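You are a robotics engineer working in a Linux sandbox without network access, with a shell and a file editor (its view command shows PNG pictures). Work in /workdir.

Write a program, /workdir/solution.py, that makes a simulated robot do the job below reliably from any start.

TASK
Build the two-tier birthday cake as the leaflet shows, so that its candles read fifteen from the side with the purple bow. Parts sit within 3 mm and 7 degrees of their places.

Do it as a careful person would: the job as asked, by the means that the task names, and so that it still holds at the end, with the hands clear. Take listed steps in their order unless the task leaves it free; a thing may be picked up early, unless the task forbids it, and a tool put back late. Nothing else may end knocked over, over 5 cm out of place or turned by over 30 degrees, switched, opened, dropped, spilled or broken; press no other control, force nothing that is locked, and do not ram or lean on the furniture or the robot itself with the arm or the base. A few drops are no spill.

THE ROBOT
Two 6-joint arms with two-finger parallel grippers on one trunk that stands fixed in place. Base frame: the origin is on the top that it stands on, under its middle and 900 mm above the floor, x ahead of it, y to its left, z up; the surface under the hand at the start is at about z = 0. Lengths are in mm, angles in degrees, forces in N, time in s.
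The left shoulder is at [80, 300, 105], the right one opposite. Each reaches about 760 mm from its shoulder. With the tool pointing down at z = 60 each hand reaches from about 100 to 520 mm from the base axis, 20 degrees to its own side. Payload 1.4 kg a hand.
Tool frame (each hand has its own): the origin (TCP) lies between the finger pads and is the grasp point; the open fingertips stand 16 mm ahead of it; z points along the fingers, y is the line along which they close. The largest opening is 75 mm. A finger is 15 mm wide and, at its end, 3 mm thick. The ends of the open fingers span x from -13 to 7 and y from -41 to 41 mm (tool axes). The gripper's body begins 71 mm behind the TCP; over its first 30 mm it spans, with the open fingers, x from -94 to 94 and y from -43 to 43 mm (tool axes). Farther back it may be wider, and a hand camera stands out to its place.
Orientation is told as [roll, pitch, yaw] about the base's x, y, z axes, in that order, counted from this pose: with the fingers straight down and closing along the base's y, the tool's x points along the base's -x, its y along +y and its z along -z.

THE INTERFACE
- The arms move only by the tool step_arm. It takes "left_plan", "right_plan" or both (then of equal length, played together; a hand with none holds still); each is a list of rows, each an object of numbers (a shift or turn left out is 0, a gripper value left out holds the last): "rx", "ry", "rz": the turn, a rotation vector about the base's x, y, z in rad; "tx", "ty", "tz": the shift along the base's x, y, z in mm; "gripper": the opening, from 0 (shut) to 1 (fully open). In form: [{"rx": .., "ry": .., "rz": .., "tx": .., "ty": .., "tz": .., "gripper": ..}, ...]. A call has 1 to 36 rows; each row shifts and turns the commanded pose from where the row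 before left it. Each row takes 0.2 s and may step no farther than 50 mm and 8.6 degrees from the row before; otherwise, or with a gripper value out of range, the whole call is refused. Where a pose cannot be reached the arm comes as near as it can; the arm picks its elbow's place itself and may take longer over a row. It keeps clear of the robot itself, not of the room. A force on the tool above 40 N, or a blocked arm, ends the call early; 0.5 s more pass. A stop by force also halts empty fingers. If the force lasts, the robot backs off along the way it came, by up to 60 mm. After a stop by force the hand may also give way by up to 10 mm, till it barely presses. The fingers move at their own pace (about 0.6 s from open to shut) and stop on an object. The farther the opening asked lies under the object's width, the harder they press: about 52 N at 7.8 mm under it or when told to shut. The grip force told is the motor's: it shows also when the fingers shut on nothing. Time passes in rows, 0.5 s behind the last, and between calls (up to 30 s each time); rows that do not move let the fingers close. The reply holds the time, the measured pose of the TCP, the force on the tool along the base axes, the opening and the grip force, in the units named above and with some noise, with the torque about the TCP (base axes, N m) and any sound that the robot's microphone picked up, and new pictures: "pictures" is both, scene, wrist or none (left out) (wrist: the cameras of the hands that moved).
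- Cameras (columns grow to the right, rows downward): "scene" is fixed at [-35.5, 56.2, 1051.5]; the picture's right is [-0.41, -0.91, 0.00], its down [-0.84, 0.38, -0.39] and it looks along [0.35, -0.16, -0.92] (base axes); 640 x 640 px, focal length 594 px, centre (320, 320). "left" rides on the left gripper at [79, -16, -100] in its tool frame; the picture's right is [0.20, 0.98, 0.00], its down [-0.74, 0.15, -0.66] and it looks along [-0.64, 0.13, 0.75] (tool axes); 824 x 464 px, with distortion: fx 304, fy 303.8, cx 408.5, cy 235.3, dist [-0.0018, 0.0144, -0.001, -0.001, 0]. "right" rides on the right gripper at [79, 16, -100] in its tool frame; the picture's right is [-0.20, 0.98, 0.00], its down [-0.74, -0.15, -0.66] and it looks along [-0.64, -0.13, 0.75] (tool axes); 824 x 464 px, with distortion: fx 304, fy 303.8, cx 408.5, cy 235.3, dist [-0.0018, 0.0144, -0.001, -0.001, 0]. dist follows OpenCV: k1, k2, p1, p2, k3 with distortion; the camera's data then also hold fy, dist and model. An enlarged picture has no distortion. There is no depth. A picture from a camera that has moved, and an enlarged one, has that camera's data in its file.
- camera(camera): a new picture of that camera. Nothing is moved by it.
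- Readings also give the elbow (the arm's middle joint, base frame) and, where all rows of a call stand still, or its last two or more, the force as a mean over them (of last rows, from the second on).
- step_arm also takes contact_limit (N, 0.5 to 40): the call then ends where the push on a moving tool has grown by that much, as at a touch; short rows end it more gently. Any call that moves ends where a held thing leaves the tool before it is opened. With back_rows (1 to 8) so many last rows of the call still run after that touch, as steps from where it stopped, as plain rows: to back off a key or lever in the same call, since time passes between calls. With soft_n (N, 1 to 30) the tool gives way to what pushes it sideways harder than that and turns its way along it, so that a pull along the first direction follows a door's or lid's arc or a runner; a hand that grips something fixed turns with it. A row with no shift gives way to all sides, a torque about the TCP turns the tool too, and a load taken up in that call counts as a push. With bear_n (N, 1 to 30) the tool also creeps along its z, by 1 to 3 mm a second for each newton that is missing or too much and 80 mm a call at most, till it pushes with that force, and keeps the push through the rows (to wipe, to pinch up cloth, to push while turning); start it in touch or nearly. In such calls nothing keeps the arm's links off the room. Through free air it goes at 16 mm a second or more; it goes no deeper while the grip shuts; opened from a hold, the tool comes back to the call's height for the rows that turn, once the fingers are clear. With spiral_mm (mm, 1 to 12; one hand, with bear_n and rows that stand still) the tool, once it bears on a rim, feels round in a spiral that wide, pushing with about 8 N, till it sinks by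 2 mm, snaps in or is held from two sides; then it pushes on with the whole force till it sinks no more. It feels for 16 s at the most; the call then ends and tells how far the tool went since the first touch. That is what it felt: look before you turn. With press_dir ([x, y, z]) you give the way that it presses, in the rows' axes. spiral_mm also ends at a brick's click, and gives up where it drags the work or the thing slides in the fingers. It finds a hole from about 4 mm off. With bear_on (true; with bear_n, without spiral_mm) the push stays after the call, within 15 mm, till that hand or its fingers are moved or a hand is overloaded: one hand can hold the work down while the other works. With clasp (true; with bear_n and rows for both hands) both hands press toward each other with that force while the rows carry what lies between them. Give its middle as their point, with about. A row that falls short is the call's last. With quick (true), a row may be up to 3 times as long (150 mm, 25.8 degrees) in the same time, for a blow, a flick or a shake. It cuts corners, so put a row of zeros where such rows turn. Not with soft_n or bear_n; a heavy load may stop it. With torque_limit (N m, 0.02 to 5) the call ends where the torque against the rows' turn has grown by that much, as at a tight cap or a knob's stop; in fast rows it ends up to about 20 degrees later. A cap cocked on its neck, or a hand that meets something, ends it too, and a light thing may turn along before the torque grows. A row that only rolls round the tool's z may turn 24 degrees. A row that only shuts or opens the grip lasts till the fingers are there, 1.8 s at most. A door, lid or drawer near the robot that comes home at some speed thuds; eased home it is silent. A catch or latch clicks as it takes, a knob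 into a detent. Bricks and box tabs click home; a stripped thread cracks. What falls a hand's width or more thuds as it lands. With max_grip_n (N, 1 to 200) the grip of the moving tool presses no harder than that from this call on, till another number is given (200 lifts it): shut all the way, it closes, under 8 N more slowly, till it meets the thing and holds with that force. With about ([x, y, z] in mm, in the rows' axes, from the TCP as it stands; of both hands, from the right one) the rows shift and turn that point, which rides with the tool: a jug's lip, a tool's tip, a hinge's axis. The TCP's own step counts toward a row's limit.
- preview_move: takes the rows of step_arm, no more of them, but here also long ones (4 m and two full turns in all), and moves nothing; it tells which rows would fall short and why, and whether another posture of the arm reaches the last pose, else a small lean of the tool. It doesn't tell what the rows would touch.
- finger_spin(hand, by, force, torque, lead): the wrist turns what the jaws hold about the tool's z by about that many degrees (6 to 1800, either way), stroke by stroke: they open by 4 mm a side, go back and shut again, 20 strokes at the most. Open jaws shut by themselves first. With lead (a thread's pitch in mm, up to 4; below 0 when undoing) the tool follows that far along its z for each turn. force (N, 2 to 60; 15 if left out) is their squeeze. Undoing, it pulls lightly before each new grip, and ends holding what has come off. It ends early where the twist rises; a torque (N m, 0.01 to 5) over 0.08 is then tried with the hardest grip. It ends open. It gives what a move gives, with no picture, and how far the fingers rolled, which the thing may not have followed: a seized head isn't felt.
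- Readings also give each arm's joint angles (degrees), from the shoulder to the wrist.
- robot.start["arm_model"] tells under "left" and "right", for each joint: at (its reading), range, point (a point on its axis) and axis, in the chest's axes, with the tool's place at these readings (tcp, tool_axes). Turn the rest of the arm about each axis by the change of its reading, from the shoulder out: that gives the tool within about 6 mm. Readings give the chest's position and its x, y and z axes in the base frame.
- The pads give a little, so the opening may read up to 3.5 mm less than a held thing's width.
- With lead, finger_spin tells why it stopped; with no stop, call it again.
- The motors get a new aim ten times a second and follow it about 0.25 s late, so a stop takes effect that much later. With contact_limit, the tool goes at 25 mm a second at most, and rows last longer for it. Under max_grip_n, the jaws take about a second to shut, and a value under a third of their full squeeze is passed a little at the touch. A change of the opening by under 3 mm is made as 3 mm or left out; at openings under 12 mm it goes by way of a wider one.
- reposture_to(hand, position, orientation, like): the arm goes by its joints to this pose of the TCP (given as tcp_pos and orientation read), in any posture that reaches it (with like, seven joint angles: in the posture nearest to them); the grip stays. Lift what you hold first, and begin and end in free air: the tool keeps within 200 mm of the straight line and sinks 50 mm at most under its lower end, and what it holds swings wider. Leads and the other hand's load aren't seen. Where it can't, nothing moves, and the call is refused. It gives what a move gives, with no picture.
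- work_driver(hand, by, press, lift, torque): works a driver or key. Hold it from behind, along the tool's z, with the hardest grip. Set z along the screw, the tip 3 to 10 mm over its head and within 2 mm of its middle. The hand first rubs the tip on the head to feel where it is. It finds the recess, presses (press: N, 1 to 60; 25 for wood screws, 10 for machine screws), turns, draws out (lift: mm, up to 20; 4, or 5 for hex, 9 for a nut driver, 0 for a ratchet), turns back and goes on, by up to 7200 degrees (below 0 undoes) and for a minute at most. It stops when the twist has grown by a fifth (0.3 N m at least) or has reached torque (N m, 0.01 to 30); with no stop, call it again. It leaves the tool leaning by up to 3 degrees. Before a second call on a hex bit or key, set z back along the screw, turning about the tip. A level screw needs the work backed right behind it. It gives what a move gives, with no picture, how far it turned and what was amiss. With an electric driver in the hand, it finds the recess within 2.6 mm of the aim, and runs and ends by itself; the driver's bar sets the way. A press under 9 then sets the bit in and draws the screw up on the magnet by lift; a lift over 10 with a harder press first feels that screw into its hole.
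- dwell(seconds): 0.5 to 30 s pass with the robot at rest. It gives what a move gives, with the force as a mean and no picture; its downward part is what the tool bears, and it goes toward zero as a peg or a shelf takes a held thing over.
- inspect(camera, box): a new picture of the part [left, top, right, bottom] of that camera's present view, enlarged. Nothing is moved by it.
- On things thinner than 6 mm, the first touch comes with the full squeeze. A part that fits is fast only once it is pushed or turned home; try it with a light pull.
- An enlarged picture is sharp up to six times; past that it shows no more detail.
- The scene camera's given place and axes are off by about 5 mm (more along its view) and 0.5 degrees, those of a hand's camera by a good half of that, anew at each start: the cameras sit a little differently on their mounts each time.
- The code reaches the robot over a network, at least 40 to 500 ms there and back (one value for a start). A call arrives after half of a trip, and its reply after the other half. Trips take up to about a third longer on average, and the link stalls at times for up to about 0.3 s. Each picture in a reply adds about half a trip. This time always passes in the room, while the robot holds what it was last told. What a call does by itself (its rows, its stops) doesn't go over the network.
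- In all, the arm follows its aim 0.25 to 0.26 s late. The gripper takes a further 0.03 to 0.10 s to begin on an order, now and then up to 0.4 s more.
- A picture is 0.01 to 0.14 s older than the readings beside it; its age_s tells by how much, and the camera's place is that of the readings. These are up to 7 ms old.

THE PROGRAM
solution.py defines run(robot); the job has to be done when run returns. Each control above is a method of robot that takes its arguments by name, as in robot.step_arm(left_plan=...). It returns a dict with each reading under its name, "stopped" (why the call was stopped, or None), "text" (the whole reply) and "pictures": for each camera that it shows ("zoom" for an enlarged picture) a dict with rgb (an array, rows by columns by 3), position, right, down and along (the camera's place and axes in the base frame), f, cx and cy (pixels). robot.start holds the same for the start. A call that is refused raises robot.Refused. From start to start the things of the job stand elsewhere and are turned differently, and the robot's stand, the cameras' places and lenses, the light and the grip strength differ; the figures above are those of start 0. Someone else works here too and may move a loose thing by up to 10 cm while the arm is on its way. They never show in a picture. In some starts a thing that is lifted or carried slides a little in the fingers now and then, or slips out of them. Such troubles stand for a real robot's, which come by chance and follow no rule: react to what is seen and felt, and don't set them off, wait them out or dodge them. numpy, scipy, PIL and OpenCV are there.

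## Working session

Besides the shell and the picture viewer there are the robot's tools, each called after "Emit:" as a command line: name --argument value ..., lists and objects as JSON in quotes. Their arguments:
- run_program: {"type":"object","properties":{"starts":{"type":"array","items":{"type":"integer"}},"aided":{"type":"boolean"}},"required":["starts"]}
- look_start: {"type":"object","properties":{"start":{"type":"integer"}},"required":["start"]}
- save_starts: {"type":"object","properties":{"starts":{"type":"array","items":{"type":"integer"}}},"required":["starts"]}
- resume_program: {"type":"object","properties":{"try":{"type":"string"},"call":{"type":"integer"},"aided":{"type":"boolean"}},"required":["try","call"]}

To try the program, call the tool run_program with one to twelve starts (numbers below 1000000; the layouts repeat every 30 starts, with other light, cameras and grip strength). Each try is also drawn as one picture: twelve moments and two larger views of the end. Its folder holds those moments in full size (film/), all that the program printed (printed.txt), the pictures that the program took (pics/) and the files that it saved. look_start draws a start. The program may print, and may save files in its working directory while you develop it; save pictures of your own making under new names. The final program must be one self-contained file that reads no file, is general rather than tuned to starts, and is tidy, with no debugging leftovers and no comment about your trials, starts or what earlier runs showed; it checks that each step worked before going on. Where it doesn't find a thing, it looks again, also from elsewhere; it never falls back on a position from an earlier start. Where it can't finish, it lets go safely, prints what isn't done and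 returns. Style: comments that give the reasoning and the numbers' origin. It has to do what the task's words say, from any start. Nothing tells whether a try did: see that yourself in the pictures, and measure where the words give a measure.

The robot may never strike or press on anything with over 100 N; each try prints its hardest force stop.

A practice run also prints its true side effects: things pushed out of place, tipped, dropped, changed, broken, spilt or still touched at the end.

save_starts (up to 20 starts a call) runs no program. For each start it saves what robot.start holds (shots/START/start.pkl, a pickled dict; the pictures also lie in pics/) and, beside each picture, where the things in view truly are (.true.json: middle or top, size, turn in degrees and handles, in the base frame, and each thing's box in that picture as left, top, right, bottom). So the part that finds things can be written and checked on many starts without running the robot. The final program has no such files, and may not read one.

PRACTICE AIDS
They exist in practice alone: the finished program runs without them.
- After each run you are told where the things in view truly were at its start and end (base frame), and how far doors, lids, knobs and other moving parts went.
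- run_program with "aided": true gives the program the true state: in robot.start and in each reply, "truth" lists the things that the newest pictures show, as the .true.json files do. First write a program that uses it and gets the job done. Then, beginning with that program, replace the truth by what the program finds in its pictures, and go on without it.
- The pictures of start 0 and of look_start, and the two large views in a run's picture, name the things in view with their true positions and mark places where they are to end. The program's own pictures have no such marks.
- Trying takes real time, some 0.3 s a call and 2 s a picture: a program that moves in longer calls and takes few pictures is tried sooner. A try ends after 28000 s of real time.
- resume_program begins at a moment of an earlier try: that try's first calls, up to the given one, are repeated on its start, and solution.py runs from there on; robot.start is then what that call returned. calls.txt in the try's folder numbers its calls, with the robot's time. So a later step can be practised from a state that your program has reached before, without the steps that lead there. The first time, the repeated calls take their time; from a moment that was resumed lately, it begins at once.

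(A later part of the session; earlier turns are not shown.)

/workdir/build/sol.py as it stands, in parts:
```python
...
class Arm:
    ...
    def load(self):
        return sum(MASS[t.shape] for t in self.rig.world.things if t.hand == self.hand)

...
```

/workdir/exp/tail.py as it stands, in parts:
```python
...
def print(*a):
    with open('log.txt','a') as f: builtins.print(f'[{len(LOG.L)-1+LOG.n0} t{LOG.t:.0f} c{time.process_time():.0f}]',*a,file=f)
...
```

```bash
cd /workdir && cat src/h_job.py src/g_put.py
```

```text
# ---------------------------------------------------------------- the job

TRIES = 12           # for each place


class Place:
    """Where a part belongs: at a pose in the frame of one of the cakes, in a step of the leaflet."""

    def __init__(self, step, shape, base, *position):
        self.step, self.shape, self.base, self.local = step, shape, base, pose(position)
        self.thing = None


class Job:
    def __init__(self, robot):
        self.rig = Rig(robot)
        self.world, self.arms, self.eyes = self.rig.world, self.rig.arms, Lookout(self.rig)
        self.aim = None          # the place that the part in hand is meant for
        self.places = [
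            *(Place(2, PILLAR, BIG_CAKE, x, y, BIG_TOP - 32) for x, y in PILLAR_HOLES),
            *(Place(3, ROSES[name], BIG_CAKE, x, y, BIG_TOP - 24) for name, holes in ROSE_HOLES.items() for x, y in holes),
            Place(4, SMALL_CAKE, BIG_CAKE, 0, 0, BIG_TOP + 62 - SMALL_PEG),
            Place(5, CROWN, SMALL_CAKE, 0, 0, SMALL_TOP),
            *(Place(6, CANDLES[name], SMALL_CAKE, x, y, SMALL_TOP - CANDLE_PEG) for name, (x, y) in SLOTS.items())]

    def base(self, place):
        return self.world.named(place.base)[0]

    def seat(self, place):
        return self.base(place).T @ place.local

    def sits(self, place, thing):
        """Whether a part is measured to be in a place: the task's limits, and half a mm for the measuring."""
        off = inv(self.seat(place) @ thing.shape.middle) @ self.world.where(thing) @ thing.shape.middle
        turn = angle_between(off[:3, 2], UP) if thing.shape.round else np.linalg.norm(to_twist(off)[3:])
        return np.linalg.norm(off[:2, 3]) < 3.5 and abs(off[2, 3]) < 3 and turn < 7 * DEG

    def loose(self, shape):
        return [t for t in self.world.named(shape) if t not in [place.thing for place in self.places]]

    # -- gripping

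    def take(self, plan):
        """Grips a part where it lies, or from the other hand."""
        thing, hand, giver, arm = plan.thing, plan.hand, plan.thing.hand, self.arms[plan.hand]

        def tool(back):
            return self.world.where(thing) @ plan.grip @ pose((0, 0, -back))

        self.rig.go(hand, self.world.readings_for(hand, tool(BACK)), plan.width + SPARE, ask=giver is None)
        outside = arm.tool
        try:
            for back in (BACK / 2, 0):
                self.confirm(plan, first=back > 0)
                arm.slide(tool(back), plan.width + SPARE)
                arm.settle(tool(back), np.zeros(3), np.diag([1, 1, 0.7, 25, 25, 25]), 2.5 if back else 1.5, 3)
            arm.shut_gently() if thing.shape is SMALL_CAKE else arm.shut()
            if not (arm.holds() and plan.width - 7 < arm.state.width < plan.width + 6):
                self.world.shunned[hand].append(arm.state.q)
                raise Astray(thing, f"the fingers missed the {thing.shape.name}")
        except Setback:
            arm.open_to(plan.width + SPARE)
            arm.slide(outside, anyhow=True)
            raise
        self.world.hand_to(thing, hand)
        self.withdraw(giver) if giver else self.lift(thing)
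        self.gauge(thing)

    def lift(self, thing):
        """Lifts a part just gripped. If that is stopped, the part is put back, to be gripped anew."""
        arm, stood = self.arms[thing.hand], self.world.where(thing)
        try:
            arm.slide(shifted(arm.tool, lift_height(thing.shape, stood) * UP))
        except Setback:
            if arm.holds():
                with contextlib.suppress(Setback):
                    arm.slide(stood @ inv(thing.T), step=5, anyhow=True)
                self.let_go(thing)
                self.world.reset(thing, stood, (2, 4))
            raise

    def confirm(self, plan, first):
        """Checks from close by that a part is as the plan has it, and that the grip still has room."""
        thing = plan.thing
        if thing.hand:
            self.eyes.gauge(thing, [plan.hand, thing.hand][:1 + first], (0.7, 2) if first else (0.2, 0.5))
            return
        before = thing.T
        if self.eyes.look(plan.hand, thing)[0] < (FITS_WELL if first and not thing.sought else FITS):
            raise Astray(thing, f"the {thing.shape.name} is not as it was")
        space, tools = Space(self.world, plan.hand, [thing], []), np.array([before, thing.T]) @ plan.grip
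        was, now = space.gap(space.joints(tools), plan.width + SPARE)
        if now < min(was, 0) - 3:
            raise Setback(f"the {thing.shape.name} calls for another grip")

    def gauge(self, thing):
        """Makes sure of a part's pose in the hand; where the hand's own camera cannot, the other helps."""
        hand, eyes, colours = thing.hand, [], set(thing.shape.samples)
        if self.eyes.gauge(thing, [hand], (1.5, 4)) >= colours:
            return
        for _ in range(3):
            eyes.append(self.world.camera(self.rig.views[-1 - bool(eyes)])[:3, 3])
            seen = self.eyes.view_from(OTHER[hand], apply(self.world.where(thing), thing.shape.skin), eyes, without=[thing], rise=(5, 60))
            found = self.eyes.gauge(thing, [OTHER[hand]] * seen + [hand], (1.5, 4))
            # Where the other hand does not get to, what could be checked has to do for now.
            if found >= colours or found and not seen:
                return
        if found:
            return
        self.lay_down(thing)
        raise Astray(thing, f"the {thing.shape.name} could not be made out in the hand")

    def withdraw(self, hand):
        """Eases the arm, so that it does not spring, opens the fingers and backs them out."""
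        arm = self.arms[hand]
        for move in (lambda: arm.shift_joints(np.zeros(6)), lambda: arm.open_to(arm.state.width + LET_GO + 2),
                     lambda: arm.slide(arm.tool @ pose((0, 0, -BACK)), anyhow=True)):
            with contextlib.suppress(Setback):
                move()

    def let_go(self, thing):
        hand = thing.hand
        self.world.hand_to(thing, None)
        self.withdraw(hand)

    def set_down(self, thing, T):
        hand, arm = thing.hand, self.arms[thing.hand]
        self.rig.go(hand, self.world.readings_for(hand, shifted(T, 26 * UP) @ inv(thing.T), arm.load))
        self.eyes.gauge(thing, [hand], (1, 2))
        for height in (12, -2):
            arm.slide(shifted(T, height * UP) @ inv(thing.T), step=5)
            arm.settle(shifted(T, height * UP) @ inv(thing.T), thing.T[:3, 3], np.diag([1, 1, 0.1, 40, 40, 40]), 2.5, 3 * (height > 0))
        self.let_go(thing)
        self.world.reset(thing, T, (3, 3, 1, 1, 1, 4))
        self.eyes.look(hand, thing)

    def lay_down(self, thing):
        """Frees the hand: the small cake goes back where it stood, any other part onto the bare table."""
        T = thing.stood if thing.shape is SMALL_CAKE else resting_place(self.world, thing)
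        if T is None:
            raise Setback(f"no room to lay the {thing.shape.name} down")
        self.set_down(thing, T)

    # -- placing

    def put(self, plan, place):
        """Fits a held part into its seat, lets it go, and checks that it sits."""
        thing, hand, base = plan.thing, plan.hand, self.base(place)
        Fitting(self.eyes, plan, base, place.local).run()
        self.let_go(thing)
        # Let go, the part drops home and rights itself; the small cake may also stay up on the pillars.
        T = self.seat(place) @ pose(R=rot(2, to_twist(inv(self.seat(place)) @ thing.T)[5] * thing.shape.round))
        if thing.shape is SMALL_CAKE:
            self.world.reset(thing, shifted(T, 3 * UP), (1.5, 1.5, 4, 3, 3, 2))
        else:
            self.world.reset(thing, T, (1, 1, 3, 2, 2, 2))
        shares = [self.eyes.look(camera, base, thing)[1] for camera in (OTHER[hand], hand)]
        if not any(share >= FITS for share in shares):
            raise Astray(thing, f"the {thing.shape.name} is not seen in its place")
        if not self.sits(place, thing):
            # One view tells little of depth, and taking a part out again has its own risks.
            self.world.loosen(thing, (2, 3))
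            self.eyes.look_round([thing], 3, rise=(15, 50))
        if not self.sits(place, thing):
            raise Setback(f"the {thing.shape.name} does not sit right")

    def carry(self, thing, place):
        """Gets a held part into its place, from hand to hand if need be."""
        for _ in range(5):
            plan = plan_held(self.world, thing, self.seat(place))
            if plan.cost == np.inf:
                break
            if plan.at is None:
                return self.put(plan, place)
            self.rig.go(thing.hand, self.world.readings_for(thing.hand, plan.at @ inv(thing.T)))
            self.take(plan)
        self.lay_down(thing)
        raise Astray(thing, f"the {thing.shape.name} could not be got to its place with that grip")

    def hardest_first(self, places):
        """A place that its neighbours would make hard to reach is filled before them."""
        def cost(place):
            others = [p.shape.solids.at(self.seat(p)) for p in places if p is not place]
            return min(place_costs(self.world, hand, place.shape, Grips.of(place.shape), self.seat(place), others).min()
                       for hand in HANDS)

        return sorted(places, key=cost, reverse=True) if len(places) > 1 else places

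    def fetch(self, places):
        """Picks up a part for one of these places."""
        known = [place for place in self.hardest_first(places) if self.loose(place.shape)]
        if not known:
            return self.eyes.seek_everywhere()
        options = []
        for bold, place in itertools.product((False, True), known):
            options.append((plan_pick(self.world, self.loose(place.shape), self.seat(place), bold), place))
            if options[-1][0].cost < 5 * HANDOVER_COST:
                break
        plan, place = min(options, key=lambda option: option[0].cost)
        if plan.cost == np.inf:
            self.world.shunned = {hand: [] for hand in HANDS}
            raise Astray(self.loose(place.shape)[0], f"no grip suits the {place.shape.name}")
        if plan.thing.score < SURE and not plan.thing.sought:
            return self.eyes.seek(plan.thing)
        self.aim, plan.thing.stood = place, plan.thing.T
        self.take(plan)
        if plan.at is not None:
            self.set_down(plan.thing, plan.at)

    def fill(self, places):
        """One attempt to fill one of these places, from whatever state the last one left."""
        held = [t for t in self.world.things if t.hand]
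        if not held:
            self.fetch(places)
        for thing in [t for t in self.world.things if t.hand]:
            self.carry(thing, self.aim)

    def recover(self, setback):
        """Makes the model true again after a setback."""
        lost = [setback.thing] if isinstance(setback, Astray) and not setback.thing.hand else []
        for thing in [t for t in self.world.things if t.hand]:
            self.arms[thing.hand].send(np.zeros((3, 6)))
            if not self.arms[thing.hand].holds():
                self.world.hand_to(thing, None)
                lost.append(thing)
        for thing in lost:
            self.eyes.seek(thing)

    def open_places(self):
        """The places still to be filled in the first unfinished step of the leaflet."""
        for step in sorted({place.step for place in self.places}):
            places = [place for place in self.places if place.step == step]
            for place in places:
                if place.thing not in self.world.things:
                    place.thing = next((t for t in self.loose(place.shape) if not t.hand and self.sits(place, t)), None)
                    if place.thing:
                        self.world.shunned = {hand: [] for hand in HANDS}
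            if not all(place.thing for place in places):
                return [place for place in places if not place.thing]
        return []

    def review(self):
        """Looks at the finished cake from several sides. A part that no view finds in its place is sought anew."""
        places = [place for place in self.places if place.shape is not PILLAR]
        for place in places:
            self.world.loosen(place.thing, (1, 2))
        shares = self.eyes.look_round([place.thing for place in places], 4, distance=(230, 330), rise=(10, 45))
        for place, seen in zip(places, np.transpose(shares)):
            if (seen < FITS).sum() > 1 and not (seen >= FITS).any() or not self.sits(place, place.thing):
                raise Astray(place.thing, f"the {place.shape.name} has not stayed in its place")

    def build(self):
        """Works through the leaflet; tells whether all is done."""
        tries = collections.Counter()
        while True:
            places = self.open_places()
            state = sum(place.thing is not None for place in self.places)
            tries[state] += 1
            if tries[state] > TRIES:
                return False
            try:
                if not places:
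                    self.review()
                    return True
                self.fill(places)
            except Setback as setback:
                print(setback)
                with contextlib.suppress(Setback):
                    self.recover(setback)

    def stand_clear(self):
        for thing in [t for t in self.world.things if t.hand] * 3:
            with contextlib.suppress(Setback):
                if thing.hand:
                    self.lay_down(thing)
        self.rig.stand_back()


def run(robot):
    job = Job(robot)
    try:
        job.eyes.survey()
    except Setback as setback:
        print(f"Nothing is built: {setback}.")
        return
    done = job.build()
    job.stand_clear()
    missing = [place.shape.name for place in job.places if place.thing not in job.world.things]
    print("The cake is built." if done else f"Not done: {', '.join(missing) or 'the last check'}.")
# ---------------------------------------------------------------- fitting a part into its seat

# How far a part's tip may miss and still be led in: the hole's half width less the tip's.
CATCH = {PILLAR: 4.5, SMALL_CAKE: 2.2, CROWN: 2.2, **dict.fromkeys(ROSES.values(), 3), **dict.fromkeys(CANDLES.values(), 2)}


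class Fitting:
    """The way of a held part into its seat, watched by both cameras."""

    def __init__(self, eyes, plan, base, local):
        """The seat is the pose `local` on the thing `base`."""
        self.eyes, self.world, self.base, self.local = eyes, eyes.world, base, local
        self.thing, self.hand, self.arm = plan.thing, plan.hand, eyes.rig.arms[plan.hand]
        self.depth, self.catch, self.name = SINKS[plan.thing.shape], CATCH[plan.thing.shape], plan.thing.shape.name
        self.planned, self.turn = plan.thing.T, plan.grip @ plan.thing.T     # the turn it goes in with
        self.sides = []          # the places from which the other camera has looked
        # The small cake hides most of the large one, so the pillars serve as landmarks too.
        self.marks = [base] + self.world.named(PILLAR) * (plan.thing.shape is SMALL_CAKE)

    @property
    def seat(self):
        return self.base.T @ self.local

    def tool(self, height, aside=(0, 0)):
        """The tool's pose with the part so far above its seat."""
        return shifted(self.seat, (*aside, height)) @ self.turn @ inv(self.thing.T)

    def height(self):
        return self.world.where(self.thing)[2, 3] - self.seat[2, 3]

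    def way(self):
        """Readings on the way down, and on the way out without the part."""
        tools = [self.tool(self.depth + 18), self.tool(self.depth / 2), self.tool(0), self.tool(0) @ pose((0, 0, -BACK))]
        return self.world.readings_for(self.hand, np.array(tools), self.arm.load)

    def rise_to(self, height):
        self.arm.slide(shifted(self.arm.tool, (height - self.height()) * UP), anyhow=True)

    def change_side(self):
        """Takes the other camera to a new side of the seat, out of this arm's way; tells whether it got there."""
        sweep = [self.world.arm_solids(self.hand, ArmState(q, 0, self.arm.state.width + LET_GO)) for q in self.way()]
        points = np.vstack([self.thing.shape.skin, np.outer(np.linspace(-4, self.depth / 2, 20), UP)])
        before = self.sides + [apply(self.tool(0), CAMERA[self.hand][None, :3, 3])[0]]
        moved = self.eyes.view_from(OTHER[self.hand], apply(shifted(self.seat, (self.depth + 6) * UP), points),
                                    before, sweep, [self.thing], rise=(10, 42))
        self.sides.append((self.world.tool(OTHER[self.hand]) @ CAMERA[OTHER[self.hand]])[:3, 3])
        return moved

    def gauge(self, spread_, wide=True):
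        return self.eyes.gauge(self.thing, [OTHER[self.hand], self.hand], spread_, *self.marks, wide=wide)

    def sight(self, spread_, sides):
        """Measures the part, from so many more sides if need be, till its tip is known to a quarter of the catch."""
        seen = self.gauge(spread_)
        for _ in range(sides):
            if seen and self.world.tip_doubt(self.thing, self.base) < self.catch / 4 or not self.change_side():
                break
            seen = self.gauge((0.1, 0.2))
        if not seen:
            raise Setback(f"the {self.name} cannot be made out above its place")
        space = Space(self.world, self.hand, [self.thing], [])
        if (np.linalg.norm(to_twist(inv(self.planned) @ self.thing.T)[3:]) > 12 * DEG
                or space.gap(self.way(), self.arm.state.width + LET_GO).min() < GRAZE - 2):
            raise Setback(f"the {self.name} sits otherwise in the fingers than was planned for")

    def run(self):
        """Ends with the part ready to be let go; after a setback it is held well above its seat."""
        self.eyes.rig.go(self.hand, self.way()[0])
        self.change_side()
        self.sight((2.5, 5), 2)
        try:
            self.perch() if self.thing.shape is SMALL_CAKE else self.plug()
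        except Setback:
            self.rise_to(max(self.depth + 18, self.height()))
            raise

    def plug(self):
        """Pokes the part into its hole. If the measured spot is missed twice, spots round it are tried."""
        spread_ = (0.3, 0.6)
        for aside in np.vstack([np.zeros((2, 2)), circle(0.8 * self.catch, 0, n=5)[[0, 2, 4, 1, 3], :2]]):
            self.arm.slide(self.tool(self.depth + 6, aside))
            self.sight(spread_, 2 * (len(self.sides) < 5))
            self.arm.poke(self.tool(self.depth, aside), self.thing.T[:3, 3], 20, self.catch / 3)
            if self.sink():
                return
            self.rise_to(self.depth + 5)
            spread_ = (1, 2.5)
        self.world.shunned[self.hand].append(self.arm.state.q)
        raise Setback(f"the {self.name} does not find its way in")

    def sink(self):
        """Lowers the part as far as it goes; tells whether that is far enough for it to drop home."""
        enough = max(self.depth - 12, 3.5)
        stalled = False
        # Short steps keep the push under 7 N, should the part stand on the hole's rim. The joints'
        # friction may swallow such a step, but not a dip.
        while (before := self.height()) > 1:
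            dipped = stalled or before > self.depth - 5
            self.arm.dip(self.thing.T[:3, 3], 5) if dipped else self.arm.slide(self.tool(max(before - 10, -3)), step=4)
            stalled = self.height() > before - 1.5
            if stalled and dipped:
                break
        # The hand also sinks when the part slides between the fingers.
        if self.height() > enough or not self.gauge((2, 3), wide=False) or self.height() > enough:
            return False
        if self.height() > 1.5:
            self.rise_to(max(self.height() - 10, -4))
        return True

    def perch(self):
        """Stands the small cake on the pillars' heads.

        Squeezed, its pegs stand some 5 mm inside their holes along the fingers' line, and spring into
        them when it is let go. That evens out 2 mm along this line, but nothing across it.
        """
        pegs = np.array([(x, y, 0) for x, y in PILLAR_HOLES])
        # At the touch the cake pivots a little between the fingers, so a point near those is aimed.
        point = (self.thing.T @ pose((0, 0, 55)))[:3, 3]
        # What is good enough grows with each try, from half of the catch to all of it.
        for within in np.linspace(0.55, 1, 6) * self.catch:
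            self.arm.slide(self.tool(self.depth + 6))
            self.sight((0.5, 1), 2 * (len(self.sides) < 4))
            self.arm.poke(self.tool(self.depth), point, 45, self.catch / 3)
            seen = self.gauge((0.7, 1), wide=False)
            misses = (apply(self.world.where(self.thing), pegs) - apply(self.seat, pegs)) * (1, 1, 0)
            line = unit(self.arm.tool[:3, 1] * (1, 1, 0))
            misses -= line * np.clip(misses.mean(0) @ line, -2, 2)
            if seen and np.linalg.norm(misses, axis=1).max() < within and self.height() < self.depth + 2.5:
                return
            self.rise_to(self.depth + 5)
        raise Setback(f"the {self.name} cannot be stood true on the pillars")
```

```bash
cd /workdir && cat tmp/gs2.py; python3 tmp/gs2.py 027 2>&1 | cut -c1-260 | head -60; cat exp/x6.py; ls runs | sed 's/_.*//' | uniq -c | tr '\n' ' '
```

```text
import pickle,glob,sys
for run in sorted(sum([glob.glob(f'runs/{p}*') for p in sys.argv[1:]],[])):
    try: L=pickle.load(open(run+'/log.pkl','rb'))
    except Exception as e: continue
    out='';on=0
    for i,(n,k,r) in enumerate(L):
        if n!='step_arm' or 'right_plan' not in k: continue
        rows=k.get('right_plan',[])
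        g=[round(x['gripper']*75,1) for x in rows if 'gripper' in x]
        if k.get('max_grip_n',99)==6: on=9;out+=f'\n  {i}:'
        if on:
            on-=1
            mv=max([abs(x.get('tz',0)) for x in rows]+[0])>.5
            if g and g[0]>12: out+=' open';on=0;continue
            out+=f" {'^' if mv else ''}{'L' if k.get('max_grip_n')==9.5 else ''}{r['right_gripper_width']}/{r['right_finger_force']}{'!' if r['stopped'] else ''}"
    if out: print(run[5:],out)
027_start183 
  638: 11.2/9.0 open
  640: 9.8/3.6 9.8/5.0 9.8/4.5 9.8/4.6 L9.8/4.9 9.8/5.0 9.8/4.8 ^9.8/5.3 9.8/5.0
  822: 10.8/5.7 10.5/3.2 8.8/23.3 open
  826: 9.8/16.6 9.1/2.6 9.4/3.6 9.4/3.2 L9.4/3.2 9.4/3.0 9.4/3.1 ^9.1/3.2 9.1/3.4
027_start184 
  732: 11.2/17.0 open
  734: 10.4/2.5 10.4/2.9 10.4/3.2 10.4/3.2 L9.7/8.0 9.5/6.7 9.5/7.0 ^9.4/6.1 9.4/6.2
027_start185 
  643: 8.8/28.4 open
  645: 9.2/5.3! open
  647: 9.7/16.7 8.8/2.4 8.8/3.1 8.8/2.9 L8.8/3.0 8.8/2.9 8.8/3.1 ^8.8/3.1 8.8/2.9
  679: 11.3/5.1 open
  681: 9.2/3.2 9.9/6.9 9.9/7.2 9.9/6.5 L9.7/6.1 9.7/5.1 9.7/5.5 ^9.4/4.1 9.4/4.4
  767: 10.7/9.5 10.1/5.7 9.9/4.4 9.7/4.2 L9.7/34.8! open
  773: 9.9/17.0 8.8/1.8 7.6/30.4! open
  777: 9.2/10.0 8.6/6.3 8.4/5.5! open
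  781: 9.2/13.7 open
  783: 9.2/9.6 8.6/5.7 8.4/5.2! open
  787: 9.0/12.6 open
  789: 9.0/8.5 8.4/5.0! open
  792: 8.8/12.0 open
027_start187 
  559: 9.2/3.3 9.4/4.8 9.5/5.0 9.5/5.0 L9.4/10.5 9.2/9.0 9.0/8.6 ^5.2/56.6! ^7.7/0.0
027_start195 
  533: 10.6/4.0 10.4/3.9 10.4/3.6 10.6/5.3 L10.8/6.2 11.0/5.9 open
  540: 10.8/5.0 10.8/4.5 10.6/3.6 10.6/3.5 L10.1/7.4 9.7/6.4 9.7/5.6 ^9.5/5.5 9.5/5.6
  571: 10.8/36.9 10.6/3.5 10.6/4.0 10.6/3.7 L10.1/7.6 9.7/6.7 9.7/6.2 ^9.7/6.3 9.7/5.8
027_start197 
  586: 11.3/4.0 open
  588: 9.8/32.0 8.2/50.5! open
  591: 7.8/30.2 open
  593: 8.6/12.6 open
  595: 12.5/0.0! open
  597: 9.0/6.8 8.6/4.9! open
  600: 9.0/10.0 8.6/7.8! open
  603: 9.0/11.7 9.4/0.2! open
027_start198 
  493: 10.7/4.0 10.4/3.3 10.4/2.6 10.4/2.9 L10.0/8.7 9.8/7.3 9.8/6.2 ^9.6/6.4 9.6/6.6
  526: 11.3/3.6 open
  528: 10.5/3.9 10.4/3.7 10.5/3.7 10.7/3.6 L10.1/7.6 10.1/6.8 10.0/6.5 ^9.8/5.2 9.8/5.4
027_start200 
  569: 10.3/3.9 10.3/4.6 10.4/4.8 10.4/4.8 L10.4/5.3 10.4/4.9 10.4/4.4 ^9.7/7.8 9.5/6.6
  601: 9.9/4.6 9.9/4.7 10.1/4.8 10.1/4.6 L10.1/4.9 10.1/5.1 10.1/4.9 ^9.5/9.5 9.4/8.3
027_start209 
  468: 11.7/5.9 open
  470: 10.7/15.9 9.6/4.4 9.6/5.6 9.6/5.2 L9.6/5.6 9.6/6.1 9.6/5.5 ^9.6/4.9 9.6/5.4

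SURVEY.pop('left')
# each stage: ask, limit, extra readings
Q=[[(15.5,200,0),(10.9,200,2),(0,1,2),(None,4,1),(None,9.5,2)],
   [(14.4,200,0),(8.5,1.5,3),(None,4.5,1),(None,9.5,2)],
   [(14.4,200,0),(10.6,1.5,2),(0,1.5,2),(None,4.5,1),(None,9.5,2)],
   [(15.5,200,0),(10.5,200,3),(8.5,1,2),(None,4,1),(None,9.5,2)]]
def _run(robot):
    s=int(os.getcwd().split('start')[-1]);rng=np.random.default_rng(s)
    Lookout.find_bow=Lookout.cover=Lookout.find_missing=lambda *a:None
    job=Job(robot);job.eyes.survey();w=job.world;rig=job.rig;sm=w.named(SMALL_CAKE)[0];g=Grips.of(SMALL_CAKE);h='right';arm=job.arms[h]
    lean=np.degrees(np.arccos(-g.T[:,0,2,2]))
    p=best_grip(sm,h,g,pick_costs(w,h,sm,g,sm.T)+np.where(np.abs(lean-30)<1,0,50)[:,None]+20*(((sm.T@g.T)[...,0,2])<0.3));print(fplan(p))
    def tool(b,y=0): return sm.T@p.grip@pose((0,y,-b))
    rig.go(h,w.readings_for(h,tool(BACK)),26,[UNSEEN.at(pose((0,0,-30)))])
    W=np.diag([1,1,.7,25,25,25])
    for k in range(N):
        if k%5==0:
            arm.slide(tool(BACK/2),26);w.loosen(sm,(2,2,.3,.2,.2,2));job.eyes.look(h,sm)
        y=rng.uniform(-.7,.7);arm.slide(tool(0,y));arm.settle(tool(0,y),np.zeros(3),W,1.5,2)
        t='';least=99
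        try:
            for ask,most,n in Q[s%len(Q)]:
                t+=f" |{'' if ask is None else ask},{most}"
                for i in range(n+1):
                    try: arm.send(np.zeros((1,6)),None if i else ask,**({} if i else dict(max_grip_n=most)))
                    finally: t+=f' {arm.state.width}/{arm.squeeze:.1f}';least=min(least,arm.state.width)
        except Setback as e: t+=' !'
        print('SHUT',t)
        with contextlib.suppress(Setback): arm.send(np.zeros((3,6)),24,max_grip_n=200)
        if least<8.2: break
    arm.slide(tool(BACK));print('end')
N=10
      1 003       3 004       2 005       1 006      12 007       1 008       1 009       4 010       4 011      10 012      12 013      12 014      12 015      12 016      12 017       6 018      12 019      12 020       8 021       2 022       1 023      10 024      12 025       2 026      12 027       2 028 
```

```bash
cd /workdir && cat tmp/gs4.py; python3 tmp/gs4.py 2>&1 | cut -c1-230 | head -120
```

```text
import sys;sys.path.insert(0,'/workdir')
from rp import *
for run in sorted(glob.glob('/workdir/runs/0*')):
    name=run.split('/')[-1]
    if int(name[:3]) not in (14,15,16,17,19,20,21,26,27): continue
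    try: L=pickle.load(open(run+'/log.pkl','rb'))
    except Exception as e: continue
    lim=200;w=75;seq=None
    for i,x in enumerate(L):
        n,k,r=x
        if not isinstance(r,dict) or 'right_gripper_width' not in r: continue
        if n=='step_arm' and 'right_plan' in k:
            lim=k.get('max_grip_n',lim)
            g=[round(x['gripper']*75,1) for x in k['right_plan'] if 'gripper' in x]
        else: g=[]
        p=r['right_tcp_pos']
        if seq is None and g and g[-1]<11.5 and 85<p[2]<135 and 280<p[0]<370 and p[1]<-200 and 11.5<w<30:
            T=tool_reading(r,'right');az=np.degrees(np.arctan2(T[1,1],T[0,1]))%180;lean=np.degrees(np.arccos(-T[2,2]))
            seq=[f'{name[:3]}_{name[9:]:>3} az{az:4.0f} ln{lean:3.0f} w0 {w:4.1f} a{g[-1]:4.1f} L{lim:<3}'];n_=0
        elif seq and (g and g[-1]>12 or len(seq)>8): break
        if seq: seq.append(f"{r['right_gripper_width']}/{r['right_finger_force']:.0f}{'!' if r['stopped'] else ''}")
        w=r['right_gripper_width']
    if seq: print(' '.join(seq))
014_ 53 az  45 ln 69 w0 25.8 a 8.0 L9.5 9.2/23 8.3/0!
014_ 55 az  50 ln 50 w0 26.2 a 8.0 L200 9.0/9 9.0/8 8.8/9 8.8/8 8.8/8 8.8/8 8.8/8 8.8/8
014_ 56 az  48 ln 71 w0 26.4 a 7.5 L7.8 9.4/5 9.4/6 9.4/5 9.4/6 9.4/6 9.4/5 9.4/6 9.2/5
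014_ 57 az  38 ln 48 w0 26.2 a 7.0 L200 9.3/14 8.6/12 8.5/11 8.2/10 8.2/10 8.2/10 8.2/10 8.2/10
014_ 58 az  31 ln 53 w0 26.4 a 7.0 L9.5 10.1/7 9.9/6 9.9/5 9.9/5 9.9/6 9.9/5 9.9/6 9.9/6
014_ 59 az  41 ln 72 w0 26.4 a 0.0 L7.8 10.1/20 9.4/5 9.6/6 9.6/5 9.6/6 9.6/6 9.6/6 9.6/6
015_ 60 az  34 ln 30 w0 15.5 a 0.0 L5   10.2/2 10.2/4 10.2/3 10.2/4 10.2/4 10.2/4 10.2/3 10.2/3
015_ 61 az  40 ln 32 w0 15.4 a 9.8 L200 10.5/16 9.1/45! 10.1/5
015_ 63 az  39 ln 28 w0 26.2 a 0.0 L4   10.9/2 10.9/2 10.9/2 10.9/2 10.9/2 10.9/2 11.2/3 10.9/3
015_ 64 az  40 ln 31 w0 16.0 a 0.0 L5   10.7/4 10.9/5 10.9/4 10.9/4 11.1/6 10.9/5 10.5/3 10.5/2
015_ 65 az  38 ln 27 w0 15.2 a 9.8 L200 10.1/16 11.3/8! 8.5/46!
015_ 66 az  40 ln 33 w0 15.2 a 9.0 L6   10.1/4 10.1/4 10.1/4 10.1/5 10.1/4 10.1/5 10.1/4 10.1/4
015_ 67 az  38 ln 32 w0 25.9 a 0.0 L4   10.8/3 10.8/3 10.8/3 10.8/3 10.8/3 10.8/3 10.8/3 10.8/3
015_ 68 az  40 ln 29 w0 15.7 a 0.0 L5   10.3/4 10.3/4 10.3/4 10.3/4 10.3/5 10.3/4 10.1/3 10.1/3
015_ 69 az  40 ln 31 w0 15.4 a 9.8 L200 10.3/17 13.0/0! 10.5/5
015_ 70 az  39 ln 28 w0 15.2 a 9.0 L6   9.8/3 10.1/4 10.1/4 10.1/4 10.1/4 10.1/4 10.1/4 10.1/4
015_ 71 az  39 ln 29 w0 26.3 a 0.0 L4   11.2/6 10.9/4 10.9/4 10.9/4 10.9/3 10.9/4 10.3/4 10.3/3
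015_ 74 az  38 ln 28 w0 15.5 a 9.0 L6   10.4/4 10.5/4 10.5/5 10.4/4 10.5/5 10.4/4 10.4/3 10.4/4
016_ 66 az  40 ln 33 w0 15.2 a 8.5 L7.9 10.9/5 10.5/4 10.5/4 10.5/4 10.1/4 10.1/6 9.8/4 9.8/4
016_ 72 az  38 ln 31 w0 15.1 a 8.9 L7   10.1/5 9.9/6 9.9/5 9.9/4 9.9/4 9.9/6 9.9/5 9.9/4
016_ 73 az  47 ln 31 w0 15.5 a 8.5 L7   10.1/3 10.1/4 10.1/4 10.1/4 10.4/5 10.4/5 10.4/5 10.4/5
016_ 75 az  37 ln 31 w0 15.8 a 8.3 L6   10.6/3 10.6/4 10.6/4 10.6/3 10.6/4 10.6/4 10.6/4 10.6/5
016_ 76 az  46 ln 31 w0 15.9 a 8.9 L7   10.9/16 10.7/4 10.7/4 10.7/5 9.6/11 9.6/5 9.6/6 9.6/5
016_ 77 az  38 ln 30 w0 15.6 a 8.5 L7   10.5/6 10.2/5 10.2/6 10.2/5 10.2/5 10.2/5 10.2/4 10.2/4
016_ 78 az  42 ln 33 w0 15.3 a 8.5 L7.9 9.9/8 9.7/7 9.7/6 9.7/6 9.7/6 9.7/6 9.7/6 9.7/6
016_ 79 az  39 ln 30 w0 16.0 a 8.3 L6   10.6/3 10.6/3 10.6/4 10.6/4 10.6/4 10.6/4 10.6/4 10.6/4
016_ 80 az  41 ln 31 w0 15.3 a 8.9 L7   10.8/19 10.2/4 10.2/4 10.2/5 9.6/8 9.6/8 9.6/7 9.6/7
016_ 82 az  41 ln 29 w0 15.9 a 8.5 L7.9 11.1/8 10.8/6 10.5/5 9.3/22 9.3/0! 9.3/0
016_ 83 az  44 ln 28 w0 15.8 a 8.3 L6   10.3/4 10.3/5 10.5/5 10.5/6 10.5/5 10.5/6 10.5/5 10.5/5
017_ 85 az 123 ln 29 w0 15.6 a 8.7 L7   10.8/28 10.3/3 9.8/9 9.6/8 9.6/6 9.6/6 9.6/7 9.6/7
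017_ 87 az 127 ln 31 w0 16.2 a 8.7 L7   10.8/5 10.3/4 10.0/9 9.7/7 9.7/6 9.7/6 9.7/6 9.7/7
017_ 88 az 144 ln 28 w0 14.8 a 8.7 L7   11.3/4 9.8/4 9.8/5 9.8/6 9.8/5 9.8/5 9.8/5 9.8/5
017_ 89 az  13 ln 32 w0 15.0 a 8.7 L7   9.9/8 9.5/6 9.5/6 9.5/6 9.5/6 9.5/6 9.5/6 9.5/5
017_ 90 az 125 ln 30 w0 17.4 a 8.7 L7   10.1/38 9.9/4 9.7/9 9.5/8 9.5/8 9.5/7 9.5/7 9.5/7
017_ 94 az 129 ln 32 w0 15.3 a 8.7 L7   10.5/37 10.3/3 9.9/8 9.7/7 9.7/7 9.7/7 9.7/7 9.7/7
017_ 95 az 108 ln  9 w0 14.3 a 8.7 L7   11.2/4 15.4/0 9.0/0!
019_100 az  38 ln 28 w0 15.9 a 8.7 L4   10.1/4 10.3/4 10.4/5 10.4/5 10.4/5 10.4/5 10.5/5 10.5/5
019_101 az  29 ln 30 w0 15.5 a 8.7 L6   10.5/2 10.5/3 10.5/3 10.5/3 10.0/9 9.9/7 9.7/7 9.7/7
019_102 az  41 ln 32 w0 15.0 a 8.7 L6   10.5/16 10.1/5 10.1/5 10.1/4 9.4/7 9.4/6 9.4/7 9.4/7
019_103 az  43 ln 31 w0 15.2 a 8.7 L7   10.1/4 10.1/4 10.1/3 10.1/4 9.7/9 9.4/8 9.4/8 9.4/7
019_104 az  39 ln 28 w0 15.6 a 8.7 L4   10.5/4 10.8/6 10.8/5 10.5/4 9.9/6 9.9/6 9.6/6 9.6/6
019_105 az  38 ln 31 w0 16.4 a 8.7 L6   10.8/2 10.8/3 10.8/2 10.8/2 10.4/9 10.0/7 9.6/6 9.6/6
019_106 az  46 ln 32 w0 14.5 a 8.7 L6   11.6/5 9.9/19 7.3/52!
019_107 az  38 ln 29 w0 15.0 a 8.7 L7   10.4/7 10.1/6 9.9/5 9.9/5 9.9/4 9.9/4 9.9/4 9.9/5
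019_ 96 az  41 ln 33 w0 15.5 a 8.7 L4   10.1/4 10.1/3 10.1/4 10.4/5 9.7/8 9.7/6 9.7/7 9.7/7
019_ 97 az  37 ln 33 w0 15.2 a 8.7 L6   10.1/4 10.1/4 10.1/4 10.3/4 9.7/8 9.7/8 9.5/7 9.5/7
019_ 98 az  40 ln 28 w0 16.1 a 8.7 L6   10.5/4 10.8/4 10.8/4 10.8/5 9.9/6 9.9/6 9.9/6 9.9/6
019_ 99 az  40 ln 31 w0 15.8 a 8.7 L7   10.1/2 10.1/2 10.1/4 10.1/3 9.6/9 9.6/8 9.6/8 9.6/7
020_108 az  42 ln 32 w0 16.5 a 0.0 L5   11.5/4 11.2/4 11.2/4 11.2/4 10.5/7 10.2/5 10.0/8 9.8/8
020_109 az  38 ln 30 w0 16.0 a 8.5 L5   10.8/4 11.0/4 11.0/4 11.0/4 10.1/6 10.1/6 9.9/6 9.9/5
020_110 az  40 ln 30 w0 16.2 a 0.0 L5   11.1/4 11.1/5 11.1/4 11.1/4 10.0/6 9.9/6 9.9/5 9.9/5
020_111 az  49 ln 30 w0 15.8 a 8.5 L5   10.5/6 10.4/5 10.4/4 10.4/5 9.9/8 9.9/8 9.9/7 9.7/7
020_112 az  41 ln 29 w0 16.6 a 0.0 L5   11.2/4 11.2/4 11.2/3 11.2/3 10.4/6 9.8/9 9.7/7 9.7/7
020_113 az  44 ln 28 w0 16.0 a 8.5 L5   10.5/3 10.5/3 10.5/2 10.5/3 9.9/8 9.7/8 9.7/6 9.7/7
020_114 az  37 ln 25 w0 15.9 a 0.0 L5   11.2/7 10.8/5 10.7/4 10.7/3 8.8/19 8.1/48 7.4/8 7.5/9
020_115 az  41 ln 30 w0 15.7 a 8.5 L5   8.6/23 11.3/0!
020_116 az  48 ln 31 w0 16.0 a 0.0 L5   10.4/3 10.4/3 10.4/2 10.4/3 9.9/7 9.5/8 9.5/7 9.5/6
020_117 az  37 ln 28 w0 15.5 a 8.5 L5   10.4/4 10.4/4 10.4/4 10.4/4 10.1/8 9.7/7 9.7/7 9.7/7
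020_118 az  43 ln 33 w0 16.0 a 0.0 L5   8.8/26 8.0/22 7.2/19 7.2/17 6.8/6 6.8/6
020_119 az  40 ln 33 w0 15.7 a 8.5 L5   10.5/4 10.5/4 10.5/4 10.8/4 10.1/8 9.8/7 9.8/6 9.8/6
021_120 az  33 ln 30 w0 16.0 a10.9 L200 10.3/52 11.1/0!
021_121 az  41 ln 31 w0 13.9 a 8.5 L1.5 11.0/4 11.3/3 11.3/4 11.3/4 11.3/4 11.3/4 10.7/7 10.4/6
021_123 az  39 ln 28 w0 16.0 a10.5 L200 10.9/22 9.0/42!
021_124 az  40 ln 31 w0 16.0 a10.9 L200 8.9/48!
021_125 az  38 ln 27 w0 14.2 a 8.5 L1.5 10.4/4 10.4/3 10.4/4 10.4/4 10.4/5 10.4/5 9.7/7 9.7/7
021_126 az  40 ln 33 w0 14.8 a10.6 L1.5 11.5/5 11.5/5 11.5/4 11.5/5 11.5/4 11.5/4 11.5/4 11.5/3
021_127 az  37 ln 33 w0 15.5 a10.5 L200 11.5/6 11.2/4 11.2/5 11.2/4 11.2/4 11.2/4 11.2/4 11.2/4
021_130 az  38 ln 28 w0 14.6 a10.6 L1.5 11.4/4!
026_ 30 az 124 ln 30 w0 16.9 a 8.5 L5   11.2/6 10.7/3 9.1/21 9.4/33 9.6/4! 9.4/3! 9.1/0 9.1/0
026_ 35 az 109 ln 10 w0 14.8 a 8.5 L5   11.5/4 9.4/5 9.4/6 9.4/5 9.4/4 9.4/4 9.4/4 9.4/4
027_183 az  60 ln 29 w0 16.8 a 8.5 L6   11.2/9
027_184 az 132 ln 32 w0 15.5 a 8.5 L6   11.2/17
027_185 az 108 ln 11 w0 15.5 a 8.5 L6   8.8/28
027_187 az 157 ln 31 w0 15.7 a 8.5 L6   9.2/3 9.4/5 9.5/5 9.5/5 9.4/10 9.2/9 9.0/9 5.2/57!
027_195 az  97 ln 12 w0 16.0 a 8.5 L6   10.6/4 10.4/4 10.4/4 10.6/5 10.8/6 11.0/6
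027_197 az 127 ln  8 w0 16.4 a 8.5 L6   11.3/4
027_198 az 110 ln 14 w0 16.0 a 8.5 L6   10.7/4 10.4/3 10.4/3 10.4/3 10.0/9 9.8/7 9.8/6 9.6/6
027_200 az  20 ln 10 w0 16.4 a 8.5 L6   10.3/4 10.3/5 10.4/5 10.4/5 10.4/5 10.4/5 10.4/4 9.7/8
027_209 az  10 ln 31 w0 14.6 a 8.5 L6   11.7/6
```

```bash
cd /workdir && sed -n 36,48p runs/028_start190/calls.txt | cut -c1-200; python3 - <<'E'
import pickle
L=pickle.load(open('runs/028_start190/log.pkl','rb'))
for i in range(40,50):
    n,k,r=L[i];print(i,n,{a:b for a,b in k.items() if 'plan' not in a},len(k.get('right_plan',[])),k.get('right_plan',[{}])[0].get('gripper'),r.get('time'),r.get('right_gripper_width'),r.get('right_finger_force'))
print(L[43][2]['text'])
print(L[46][2]['text'])
E
grep -n "FINGER" -A6 src/b_shapes.py | head -60
```

```text
36 112.5 s step_arm
37 112.7 s preview_move
38 113.9 s step_arm
39 114.7 s step_arm
40 114.8 s preview_move
41 116.2 s step_arm
42 117.2 s step_arm
43 118.3 s step_arm
44 119.1 s step_arm
45 120.4 s step_arm
46 121.6 s step_arm
47 122.3 s step_arm
48 123.1 s step_arm
40 preview_move {} 3 None None None None
41 step_arm {} 4 0.3466666666666667 116.2 26.0 0.0
42 step_arm {'max_grip_n': 200} 1 0.20666666666666667 117.2 15.0 0.1
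43 step_arm {'max_grip_n': 200} 1 0.14533333333333334 118.3 11.6 21.8
44 step_arm {} 1 None 119.1 11.6 21.3
45 step_arm {'max_grip_n': 200} 1 0.20666666666666667 120.4 15.6 0.0
46 step_arm {'max_grip_n': 6} 1 0.11333333333333333 121.6 11.6 22.0
47 step_arm {} 1 None 122.3 11.6 21.9
48 step_arm {'max_grip_n': 9.5} 1 None 123.1 11.6 21.8
49 step_arm {} 1 None 123.9 11.6 21.6
time: 118.3
left_tcp_pos: [230.5, 421.6, 362.3]
left_orientation: [0.5, -54.8, 35.0]
left_force: [0.4, -0.4, 2.3]
left_mean force: [0.91, -0.67, 1.78]
left_torque: [-0.06, 0.01, 0.05]
left_gripper_width: 10.3
left_finger_force: 0.1
left_joint angles: [-35.2, -29.9, 0.0, 80.1, 75.0, 90.4, -0.1]
left_elbow: [-31.1, 235.9, 334.1]
right_tcp_pos: [193.8, -446.0, 49.4]
right_orientation: [0.9, -46.2, -92.8]
right_force: [0.2, 2.0, 3.0]
right_mean force: [0.25, 1.32, 3.12]
right_torque: [0.09, 0.06, 0.01]
right_gripper_width: 11.6
right_finger_force: 21.8
right_joint angles: [-22.6, -33.0, 0.0, 150.8, 41.7, 132.3, 61.8]
right_elbow: [-54.0, -252.0, 326.1]
right joints allow a turn about the tool's z of: [50.0, -50.0]
chest position: [-0.1, -0.1, 104.9]
chest axes: [[1.0, 0.0, 0.0], [0.0, 1.0, 0.0], [0.0, 0.0, 1.0]]
time: 121.6
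left_tcp_pos: [230.5, 421.6, 362.3]
left_orientation: [0.5, -54.8, 35.0]
left_force: [1.3, 0.7, 2.0]
left_mean force: [0.55, -0.64, 1.65]
left_torque: [-0.03, 0.06, 0.08]
left_gripper_width: 10.3
left_finger_force: 0.1
left_joint angles: [-35.2, -29.9, 0.0, 80.1, 75.0, 90.4, -0.1]
left_elbow: [-31.1, 235.9, 334.1]
right_tcp_pos: [193.8, -446.1, 48.6]
right_orientation: [0.9, -46.2, -92.8]
right_force: [0.5, 0.3, 3.4]
right_mean force: [0.36, 0.74, 2.65]
right_torque: [0.08, 0.01, 0.02]
right_gripper_width: 11.6
right_finger_force: 22.0
right_joint angles: [-22.6, -33.0, 0.0, 150.9, 41.6, 132.3, 61.8]
right_elbow: [-54.0, -252.0, 326.1]
right joints allow a turn about the tool's z of: [50.0, -50.0]
chest position: [-0.1, -0.1, 104.9]
chest axes: [[1.0, 0.0, 0.0], [0.0, 1.0, 0.0], [0.0, 0.0, 1.0]]
216:FINGER_SECTIONS = [(16, -1, 5, 2.5), (4, -12, 7, 5.5), (-28, -40, 8, 15), (-42, -62, 8, 30), (-64, -62, 8, 30)]
217:FINGER = [finger_part(*FINGER_SECTIONS[:3]), finger_part(*FINGER_SECTIONS[2:]),
218-          finger_part((-42, -62, -60, 30), (-48, -97, -60, 20), (-60, -97, -60, 20))]
219:FINGERS = {s: Solids.of([Piece(p.corners * (1, s, 1)) for p in FINGER]) for s in (1, -1)}
220-PALM = Solids.of(box((-95, 6), (-47, 47), (-84, -54)) + lathe([(-195, 30), (-80, 30)], None, -44))
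221-LENS = {hand: Solids.of(box((72, 102), (-18 * s - 14, -18 * s + 14), (-126, -96))
222-                        + box((-20, 80), (-20 * s, 6 * s), (-120, -106))) for hand, s in SIDE.items()}
223-LINK = {length: Solids.of(lathe([(-35, 38), (length + 35, 38)])) for length in (UPPER_ARM, FOREARM, WRIST_LINK)}
224-
225-
--
227:    sets = [FINGERS[s].at(pose((0, s * width / 2, 0))) for s in (1, -1)] + [PALM]
228-    return Solids.join(sets + [LENS[hand]] * with_camera)
229-
230-
231-def arm_solids(hand, q, width, with_camera=True):
232-    tool, points = chain(hand, q)
233-    across = rot(2, q[0])[:, 1]
```

```bash
cd /workdir && cat > exp/z1.py <<'E'
def run(robot):
    T=[robot.start['time']]
    def go(w=None,n=1,move=0,**k):
        rows=[{'tx':move*(-1)**i} for i in range(n)]
        if w is not None: rows[0]['gripper']=w/75
        r=robot.step_arm(left_plan=rows,right_plan=rows,**k);d=r['time']-T[0];T[0]=r['time']
        return f"{r['right_gripper_width']}/{r['right_finger_force']:.0f}({r['left_gripper_width']})@{d:.1f}{'!' if r['stopped'] else ''}"
    go(15.5,max_grip_n=200)
    with open('log.txt','w') as f:
        for rep in range(2):
          for w0 in (15.5,26):
            for ask in (11.6,11.3,11.0,10.6,10.2,9.7,9.2,8.6,8,7,6,4):
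                print('P',w0,ask,go(w0),'|',go(ask),file=f,flush=True)
        for rep in range(2):
            for ask in (11.3,10.9,10.2,9.2,8):
                print('M',15.5,ask,go(15.5),'|',go(ask,2,.3),go(),file=f,flush=True)
    print('end')
E
cp exp/z1.py solution.py
```

```text
(no output)
```

Emit:
resume_program --try "028_start190" --call 41 --aided true

```text
start 190: the program ran to its end; ended at 245 s after 127 calls; force stops 0; side effects: cake candle five is still touched; picture: runs/029_start190/film.png
truly, at the start (base frame, mm): large pink cake middle [283.0, -143.0, 40.0], turned -91.0 degrees; white cake pillar middle [322.0, 282.0, 57.0], turned -163.0 degrees; white cake pillar middle [426.0, 272.0, 21.0], turned 6.0 degrees; white cake pillar middle [284.0, 265.0, 20.0], turned -46.0 degrees; white cake pillar middle [388.0, 78.0, 57.0], turned -44.0 degrees; red rose pick middle [571.0, 302.0, 11.0], turned 61.0 degrees; red rose pick middle [317.0, 210.0, 34.0], turned 175.0 degrees; yellow rose pick middle [439.0, 315.0, 15.0], turned -160.0 degrees; small pink cake middle [335.0, -439.0, 73.0], turned -90.0 degrees; purple one candle middle [190.0, -373.0, 44.0], turned -90.0 degrees; purple five candle middle [190.0, -448.0, 44.0], turned -90.0 degrees; gold crown topper middle [163.0, -526.0, 45.0], turned -157.0 degrees; water bottle cap middle [381.0, 315.0, 7.0], turned -87.0 degrees; leaflet middle [548.0, -220.0, 133.0], turned -90.0 degrees; dark trimmings board middle [418.0, 155.0, 22.0], turned -90.0 degrees; dark tier board middle [290.0, -458.0, 15.0], turned -90.0 degrees
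truly, at the end (base frame, mm): large pink cake middle [283.0, -143.0, 40.0], turned -91.0 degrees; white cake pillar middle [322.0, 282.0, 57.0], turned -163.0 degrees; white cake pillar middle [426.0, 272.0, 21.0], turned 6.0 degrees; white cake pillar middle [284.0, 265.0, 20.0], turned -46.0 degrees; white cake pillar middle [388.0, 78.0, 57.0], turned -44.0 degrees; red rose pick middle [571.0, 302.0, 11.0], turned 61.0 degrees; yellow rose pick middle [439.0, 315.0, 15.0], turned -160.0 degrees; small pink cake middle [335.0, -439.0, 73.0], turned -90.0 degrees; purple one candle middle [190.0, -373.0, 44.0], turned -90.0 degrees; purple five candle middle [189.0, -449.0, 44.0], turned -91.0 degrees; gold crown topper middle [163.0, -526.0, 45.0], turned -157.0 degrees; dark tier board middle [290.0, -458.0, 15.0], turned -90.0 degrees; wooden cone board middle [468.0, -445.0, -170.0], turned -90.0 degrees; water bottle cap middle [381.0, 315.0, 7.0], turned -87.0 degrees; leaflet middle [548.0, -220.0, 133.0], turned -90.0 degrees
end
```

```bash
cd /workdir; sort -s -k1,1 -k2,2n -k3,3nr runs/029*/log.txt
```

```text
M 15.5 11.3 15.2/0(15.6)@1.0 | 11.0/59(11.6)@1.1! 11.0/59(11.6)@0.8
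M 15.5 11.3 15.2/0(15.0)@0.9 | 12.0/4(11.0)@1.0 12.0/5(11.0)@0.8
M 15.5 10.9 15.0/0(15.6)@1.0 | 11.6/22(10.4)@1.1 11.6/22(10.4)@0.8
M 15.5 10.9 16.0/0(15.0)@1.0 | 11.6/22(11.0)@1.3 11.6/22(11.0)@0.8
M 15.5 10.2 15.6/0(15.6)@1.0 | 11.4/23(10.4)@1.4 11.4/23(10.4)@0.7
M 15.5 10.2 15.6/0(15.0)@1.0 | 11.4/24(10.1)@1.1 11.4/24(10.1)@0.8
M 15.5 9.2 15.4/0(15.6)@1.3 | 11.4/26(8.9)@1.2 11.4/27(8.9)@0.8
M 15.5 9.2 15.4/0(15.0)@1.0 | 11.4/28(10.1)@1.0 11.4/27(10.1)@0.8
M 15.5 8 15.4/0(15.0)@0.9 | 11.2/39(8.2)@1.2 11.2/39(8.2)@0.8
M 15.5 8 15.4/0(15.0)@0.9 | 11.2/39(8.2)@1.2 11.2/39(8.2)@0.8
P 15.5 11.6 15.0/0(15.2)@0.7 | 12.0/4(11.2)@1.3
P 15.5 11.6 15.2/0(15.8)@1.0 | 12.0/4(11.8)@0.8
P 15.5 11.3 16.0/0(15.2)@1.2 | 11.8/5(11.2)@1.0
P 15.5 11.3 16.0/0(15.8)@1.3 | 11.8/6(11.8)@0.9
P 15.5 11.0 15.8/0(15.2)@0.9 | 11.8/6(11.2)@0.8
P 15.5 11.0 15.8/0(15.8)@1.3 | 11.2/59(10.6)@1.0
P 15.5 10.6 15.8/0(15.2)@0.8 | 11.6/22(10.3)@1.1
P 15.5 10.6 15.0/0(15.8)@1.0 | 11.6/22(10.6)@0.9
P 15.5 10.2 15.6/0(15.2)@1.0 | 11.6/23(10.3)@0.8
P 15.5 10.2 15.6/0(15.8)@1.0 | 11.6/22(9.5)@0.8
P 15.5 9.7 15.6/0(15.2)@1.0 | 11.4/25(10.3)@0.9
P 15.5 9.7 15.6/0(15.6)@1.0 | 11.4/26(8.9)@0.9
P 15.5 9.2 15.4/0(15.2)@1.0 | 11.4/25(8.4)@1.0
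P 15.5 9.2 15.4/0(16.0)@1.0 | 11.4/25(9.9)@1.2
P 15.5 8.6 15.4/0(15.4)@1.0 | 11.4/27(8.7)@1.1
P 15.5 8.6 15.4/0(16.0)@0.9 | 11.4/27(7.8)@1.2
P 15.5 8 15.4/0(15.8)@1.3 | 11.2/35(7.2)@0.8
P 15.5 8 15.4/0(15.8)@1.0 | 11.2/38(7.4)@1.0
P 15.5 7 15.4/0(15.4)@0.9 | 11.2/49(6.7)@1.2
P 15.5 7 15.4/0(15.4)@0.9 | 11.2/50(6.8)@1.0
P 15.5 6 15.2/0(15.6)@1.0 | 11.0/59(5.3)@1.4
P 15.5 6 15.2/0(15.8)@1.0 | 11.0/59(5.7)@1.4
P 15.5 4 15.0/0(15.4)@1.1 | 11.2/42(4.6)@1.0
P 15.5 4 15.0/0(15.8)@0.9 | 11.2/41(3.2)@1.0
P 26 11.6 26.2/0(25.5)@1.0 | 12.0/4(11.6)@0.9
P 26 11.6 26.2/0(26.2)@1.0 | 12.0/4(11.2)@1.0
P 26 11.3 25.8/0(25.5)@1.0 | 11.8/6(11.6)@1.0
P 26 11.3 25.8/0(26.2)@0.9 | 11.8/6(11.2)@1.0
P 26 11.0 25.8/0(25.5)@1.0 | 11.8/6(10.4)@0.9
P 26 11.0 25.8/0(26.2)@1.0 | 11.8/6(11.2)@0.9
P 26 10.6 25.8/0(25.5)@1.0 | 11.4/24(10.4)@1.2
P 26 10.6 25.8/0(26.2)@1.0 | 11.4/23(10.3)@1.2
P 26 10.2 26.4/0(25.5)@1.0 | 11.4/24(10.4)@1.1
P 26 10.2 26.4/0(26.2)@1.0 | 11.4/24(10.3)@1.1
P 26 9.7 26.4/0(25.5)@1.0 | 11.4/24(9.1)@1.0
P 26 9.7 26.4/0(26.2)@1.2 | 11.4/25(8.7)@1.0
P 26 9.2 26.4/0(26.0)@1.0 | 11.4/26(10.1)@0.9
P 26 9.2 26.4/0(25.6)@1.0 | 11.6/24(9.3)@0.9
P 26 8.6 26.4/0(26.0)@1.0 | 11.2/36(8.2)@1.2
P 26 8.6 26.4/0(26.4)@1.0 | 11.2/34(8.7)@1.2
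P 26 8 26.2/0(26.0)@0.9 | 11.2/39(8.2)@1.2
P 26 8 26.2/0(25.6)@0.9 | 11.2/40(7.4)@1.2
P 26 7 26.2/0(26.2)@1.0 | 11.0/51(6.5)@1.0
P 26 7 26.2/0(26.4)@1.0 | 11.0/49(6.8)@1.0
P 26 6 26.0/0(26.4)@1.1 | 11.0/59(6.8)@1.6
P 26 6 26.0/0(25.8)@1.1 | 11.0/59(5.9)@1.6
P 26 4 26.0/0(25.8)@1.0 | 11.2/42(3.6)@0.9
P 26 4 26.0/0(25.8)@1.0 | 11.2/42(3.4)@0.9
```

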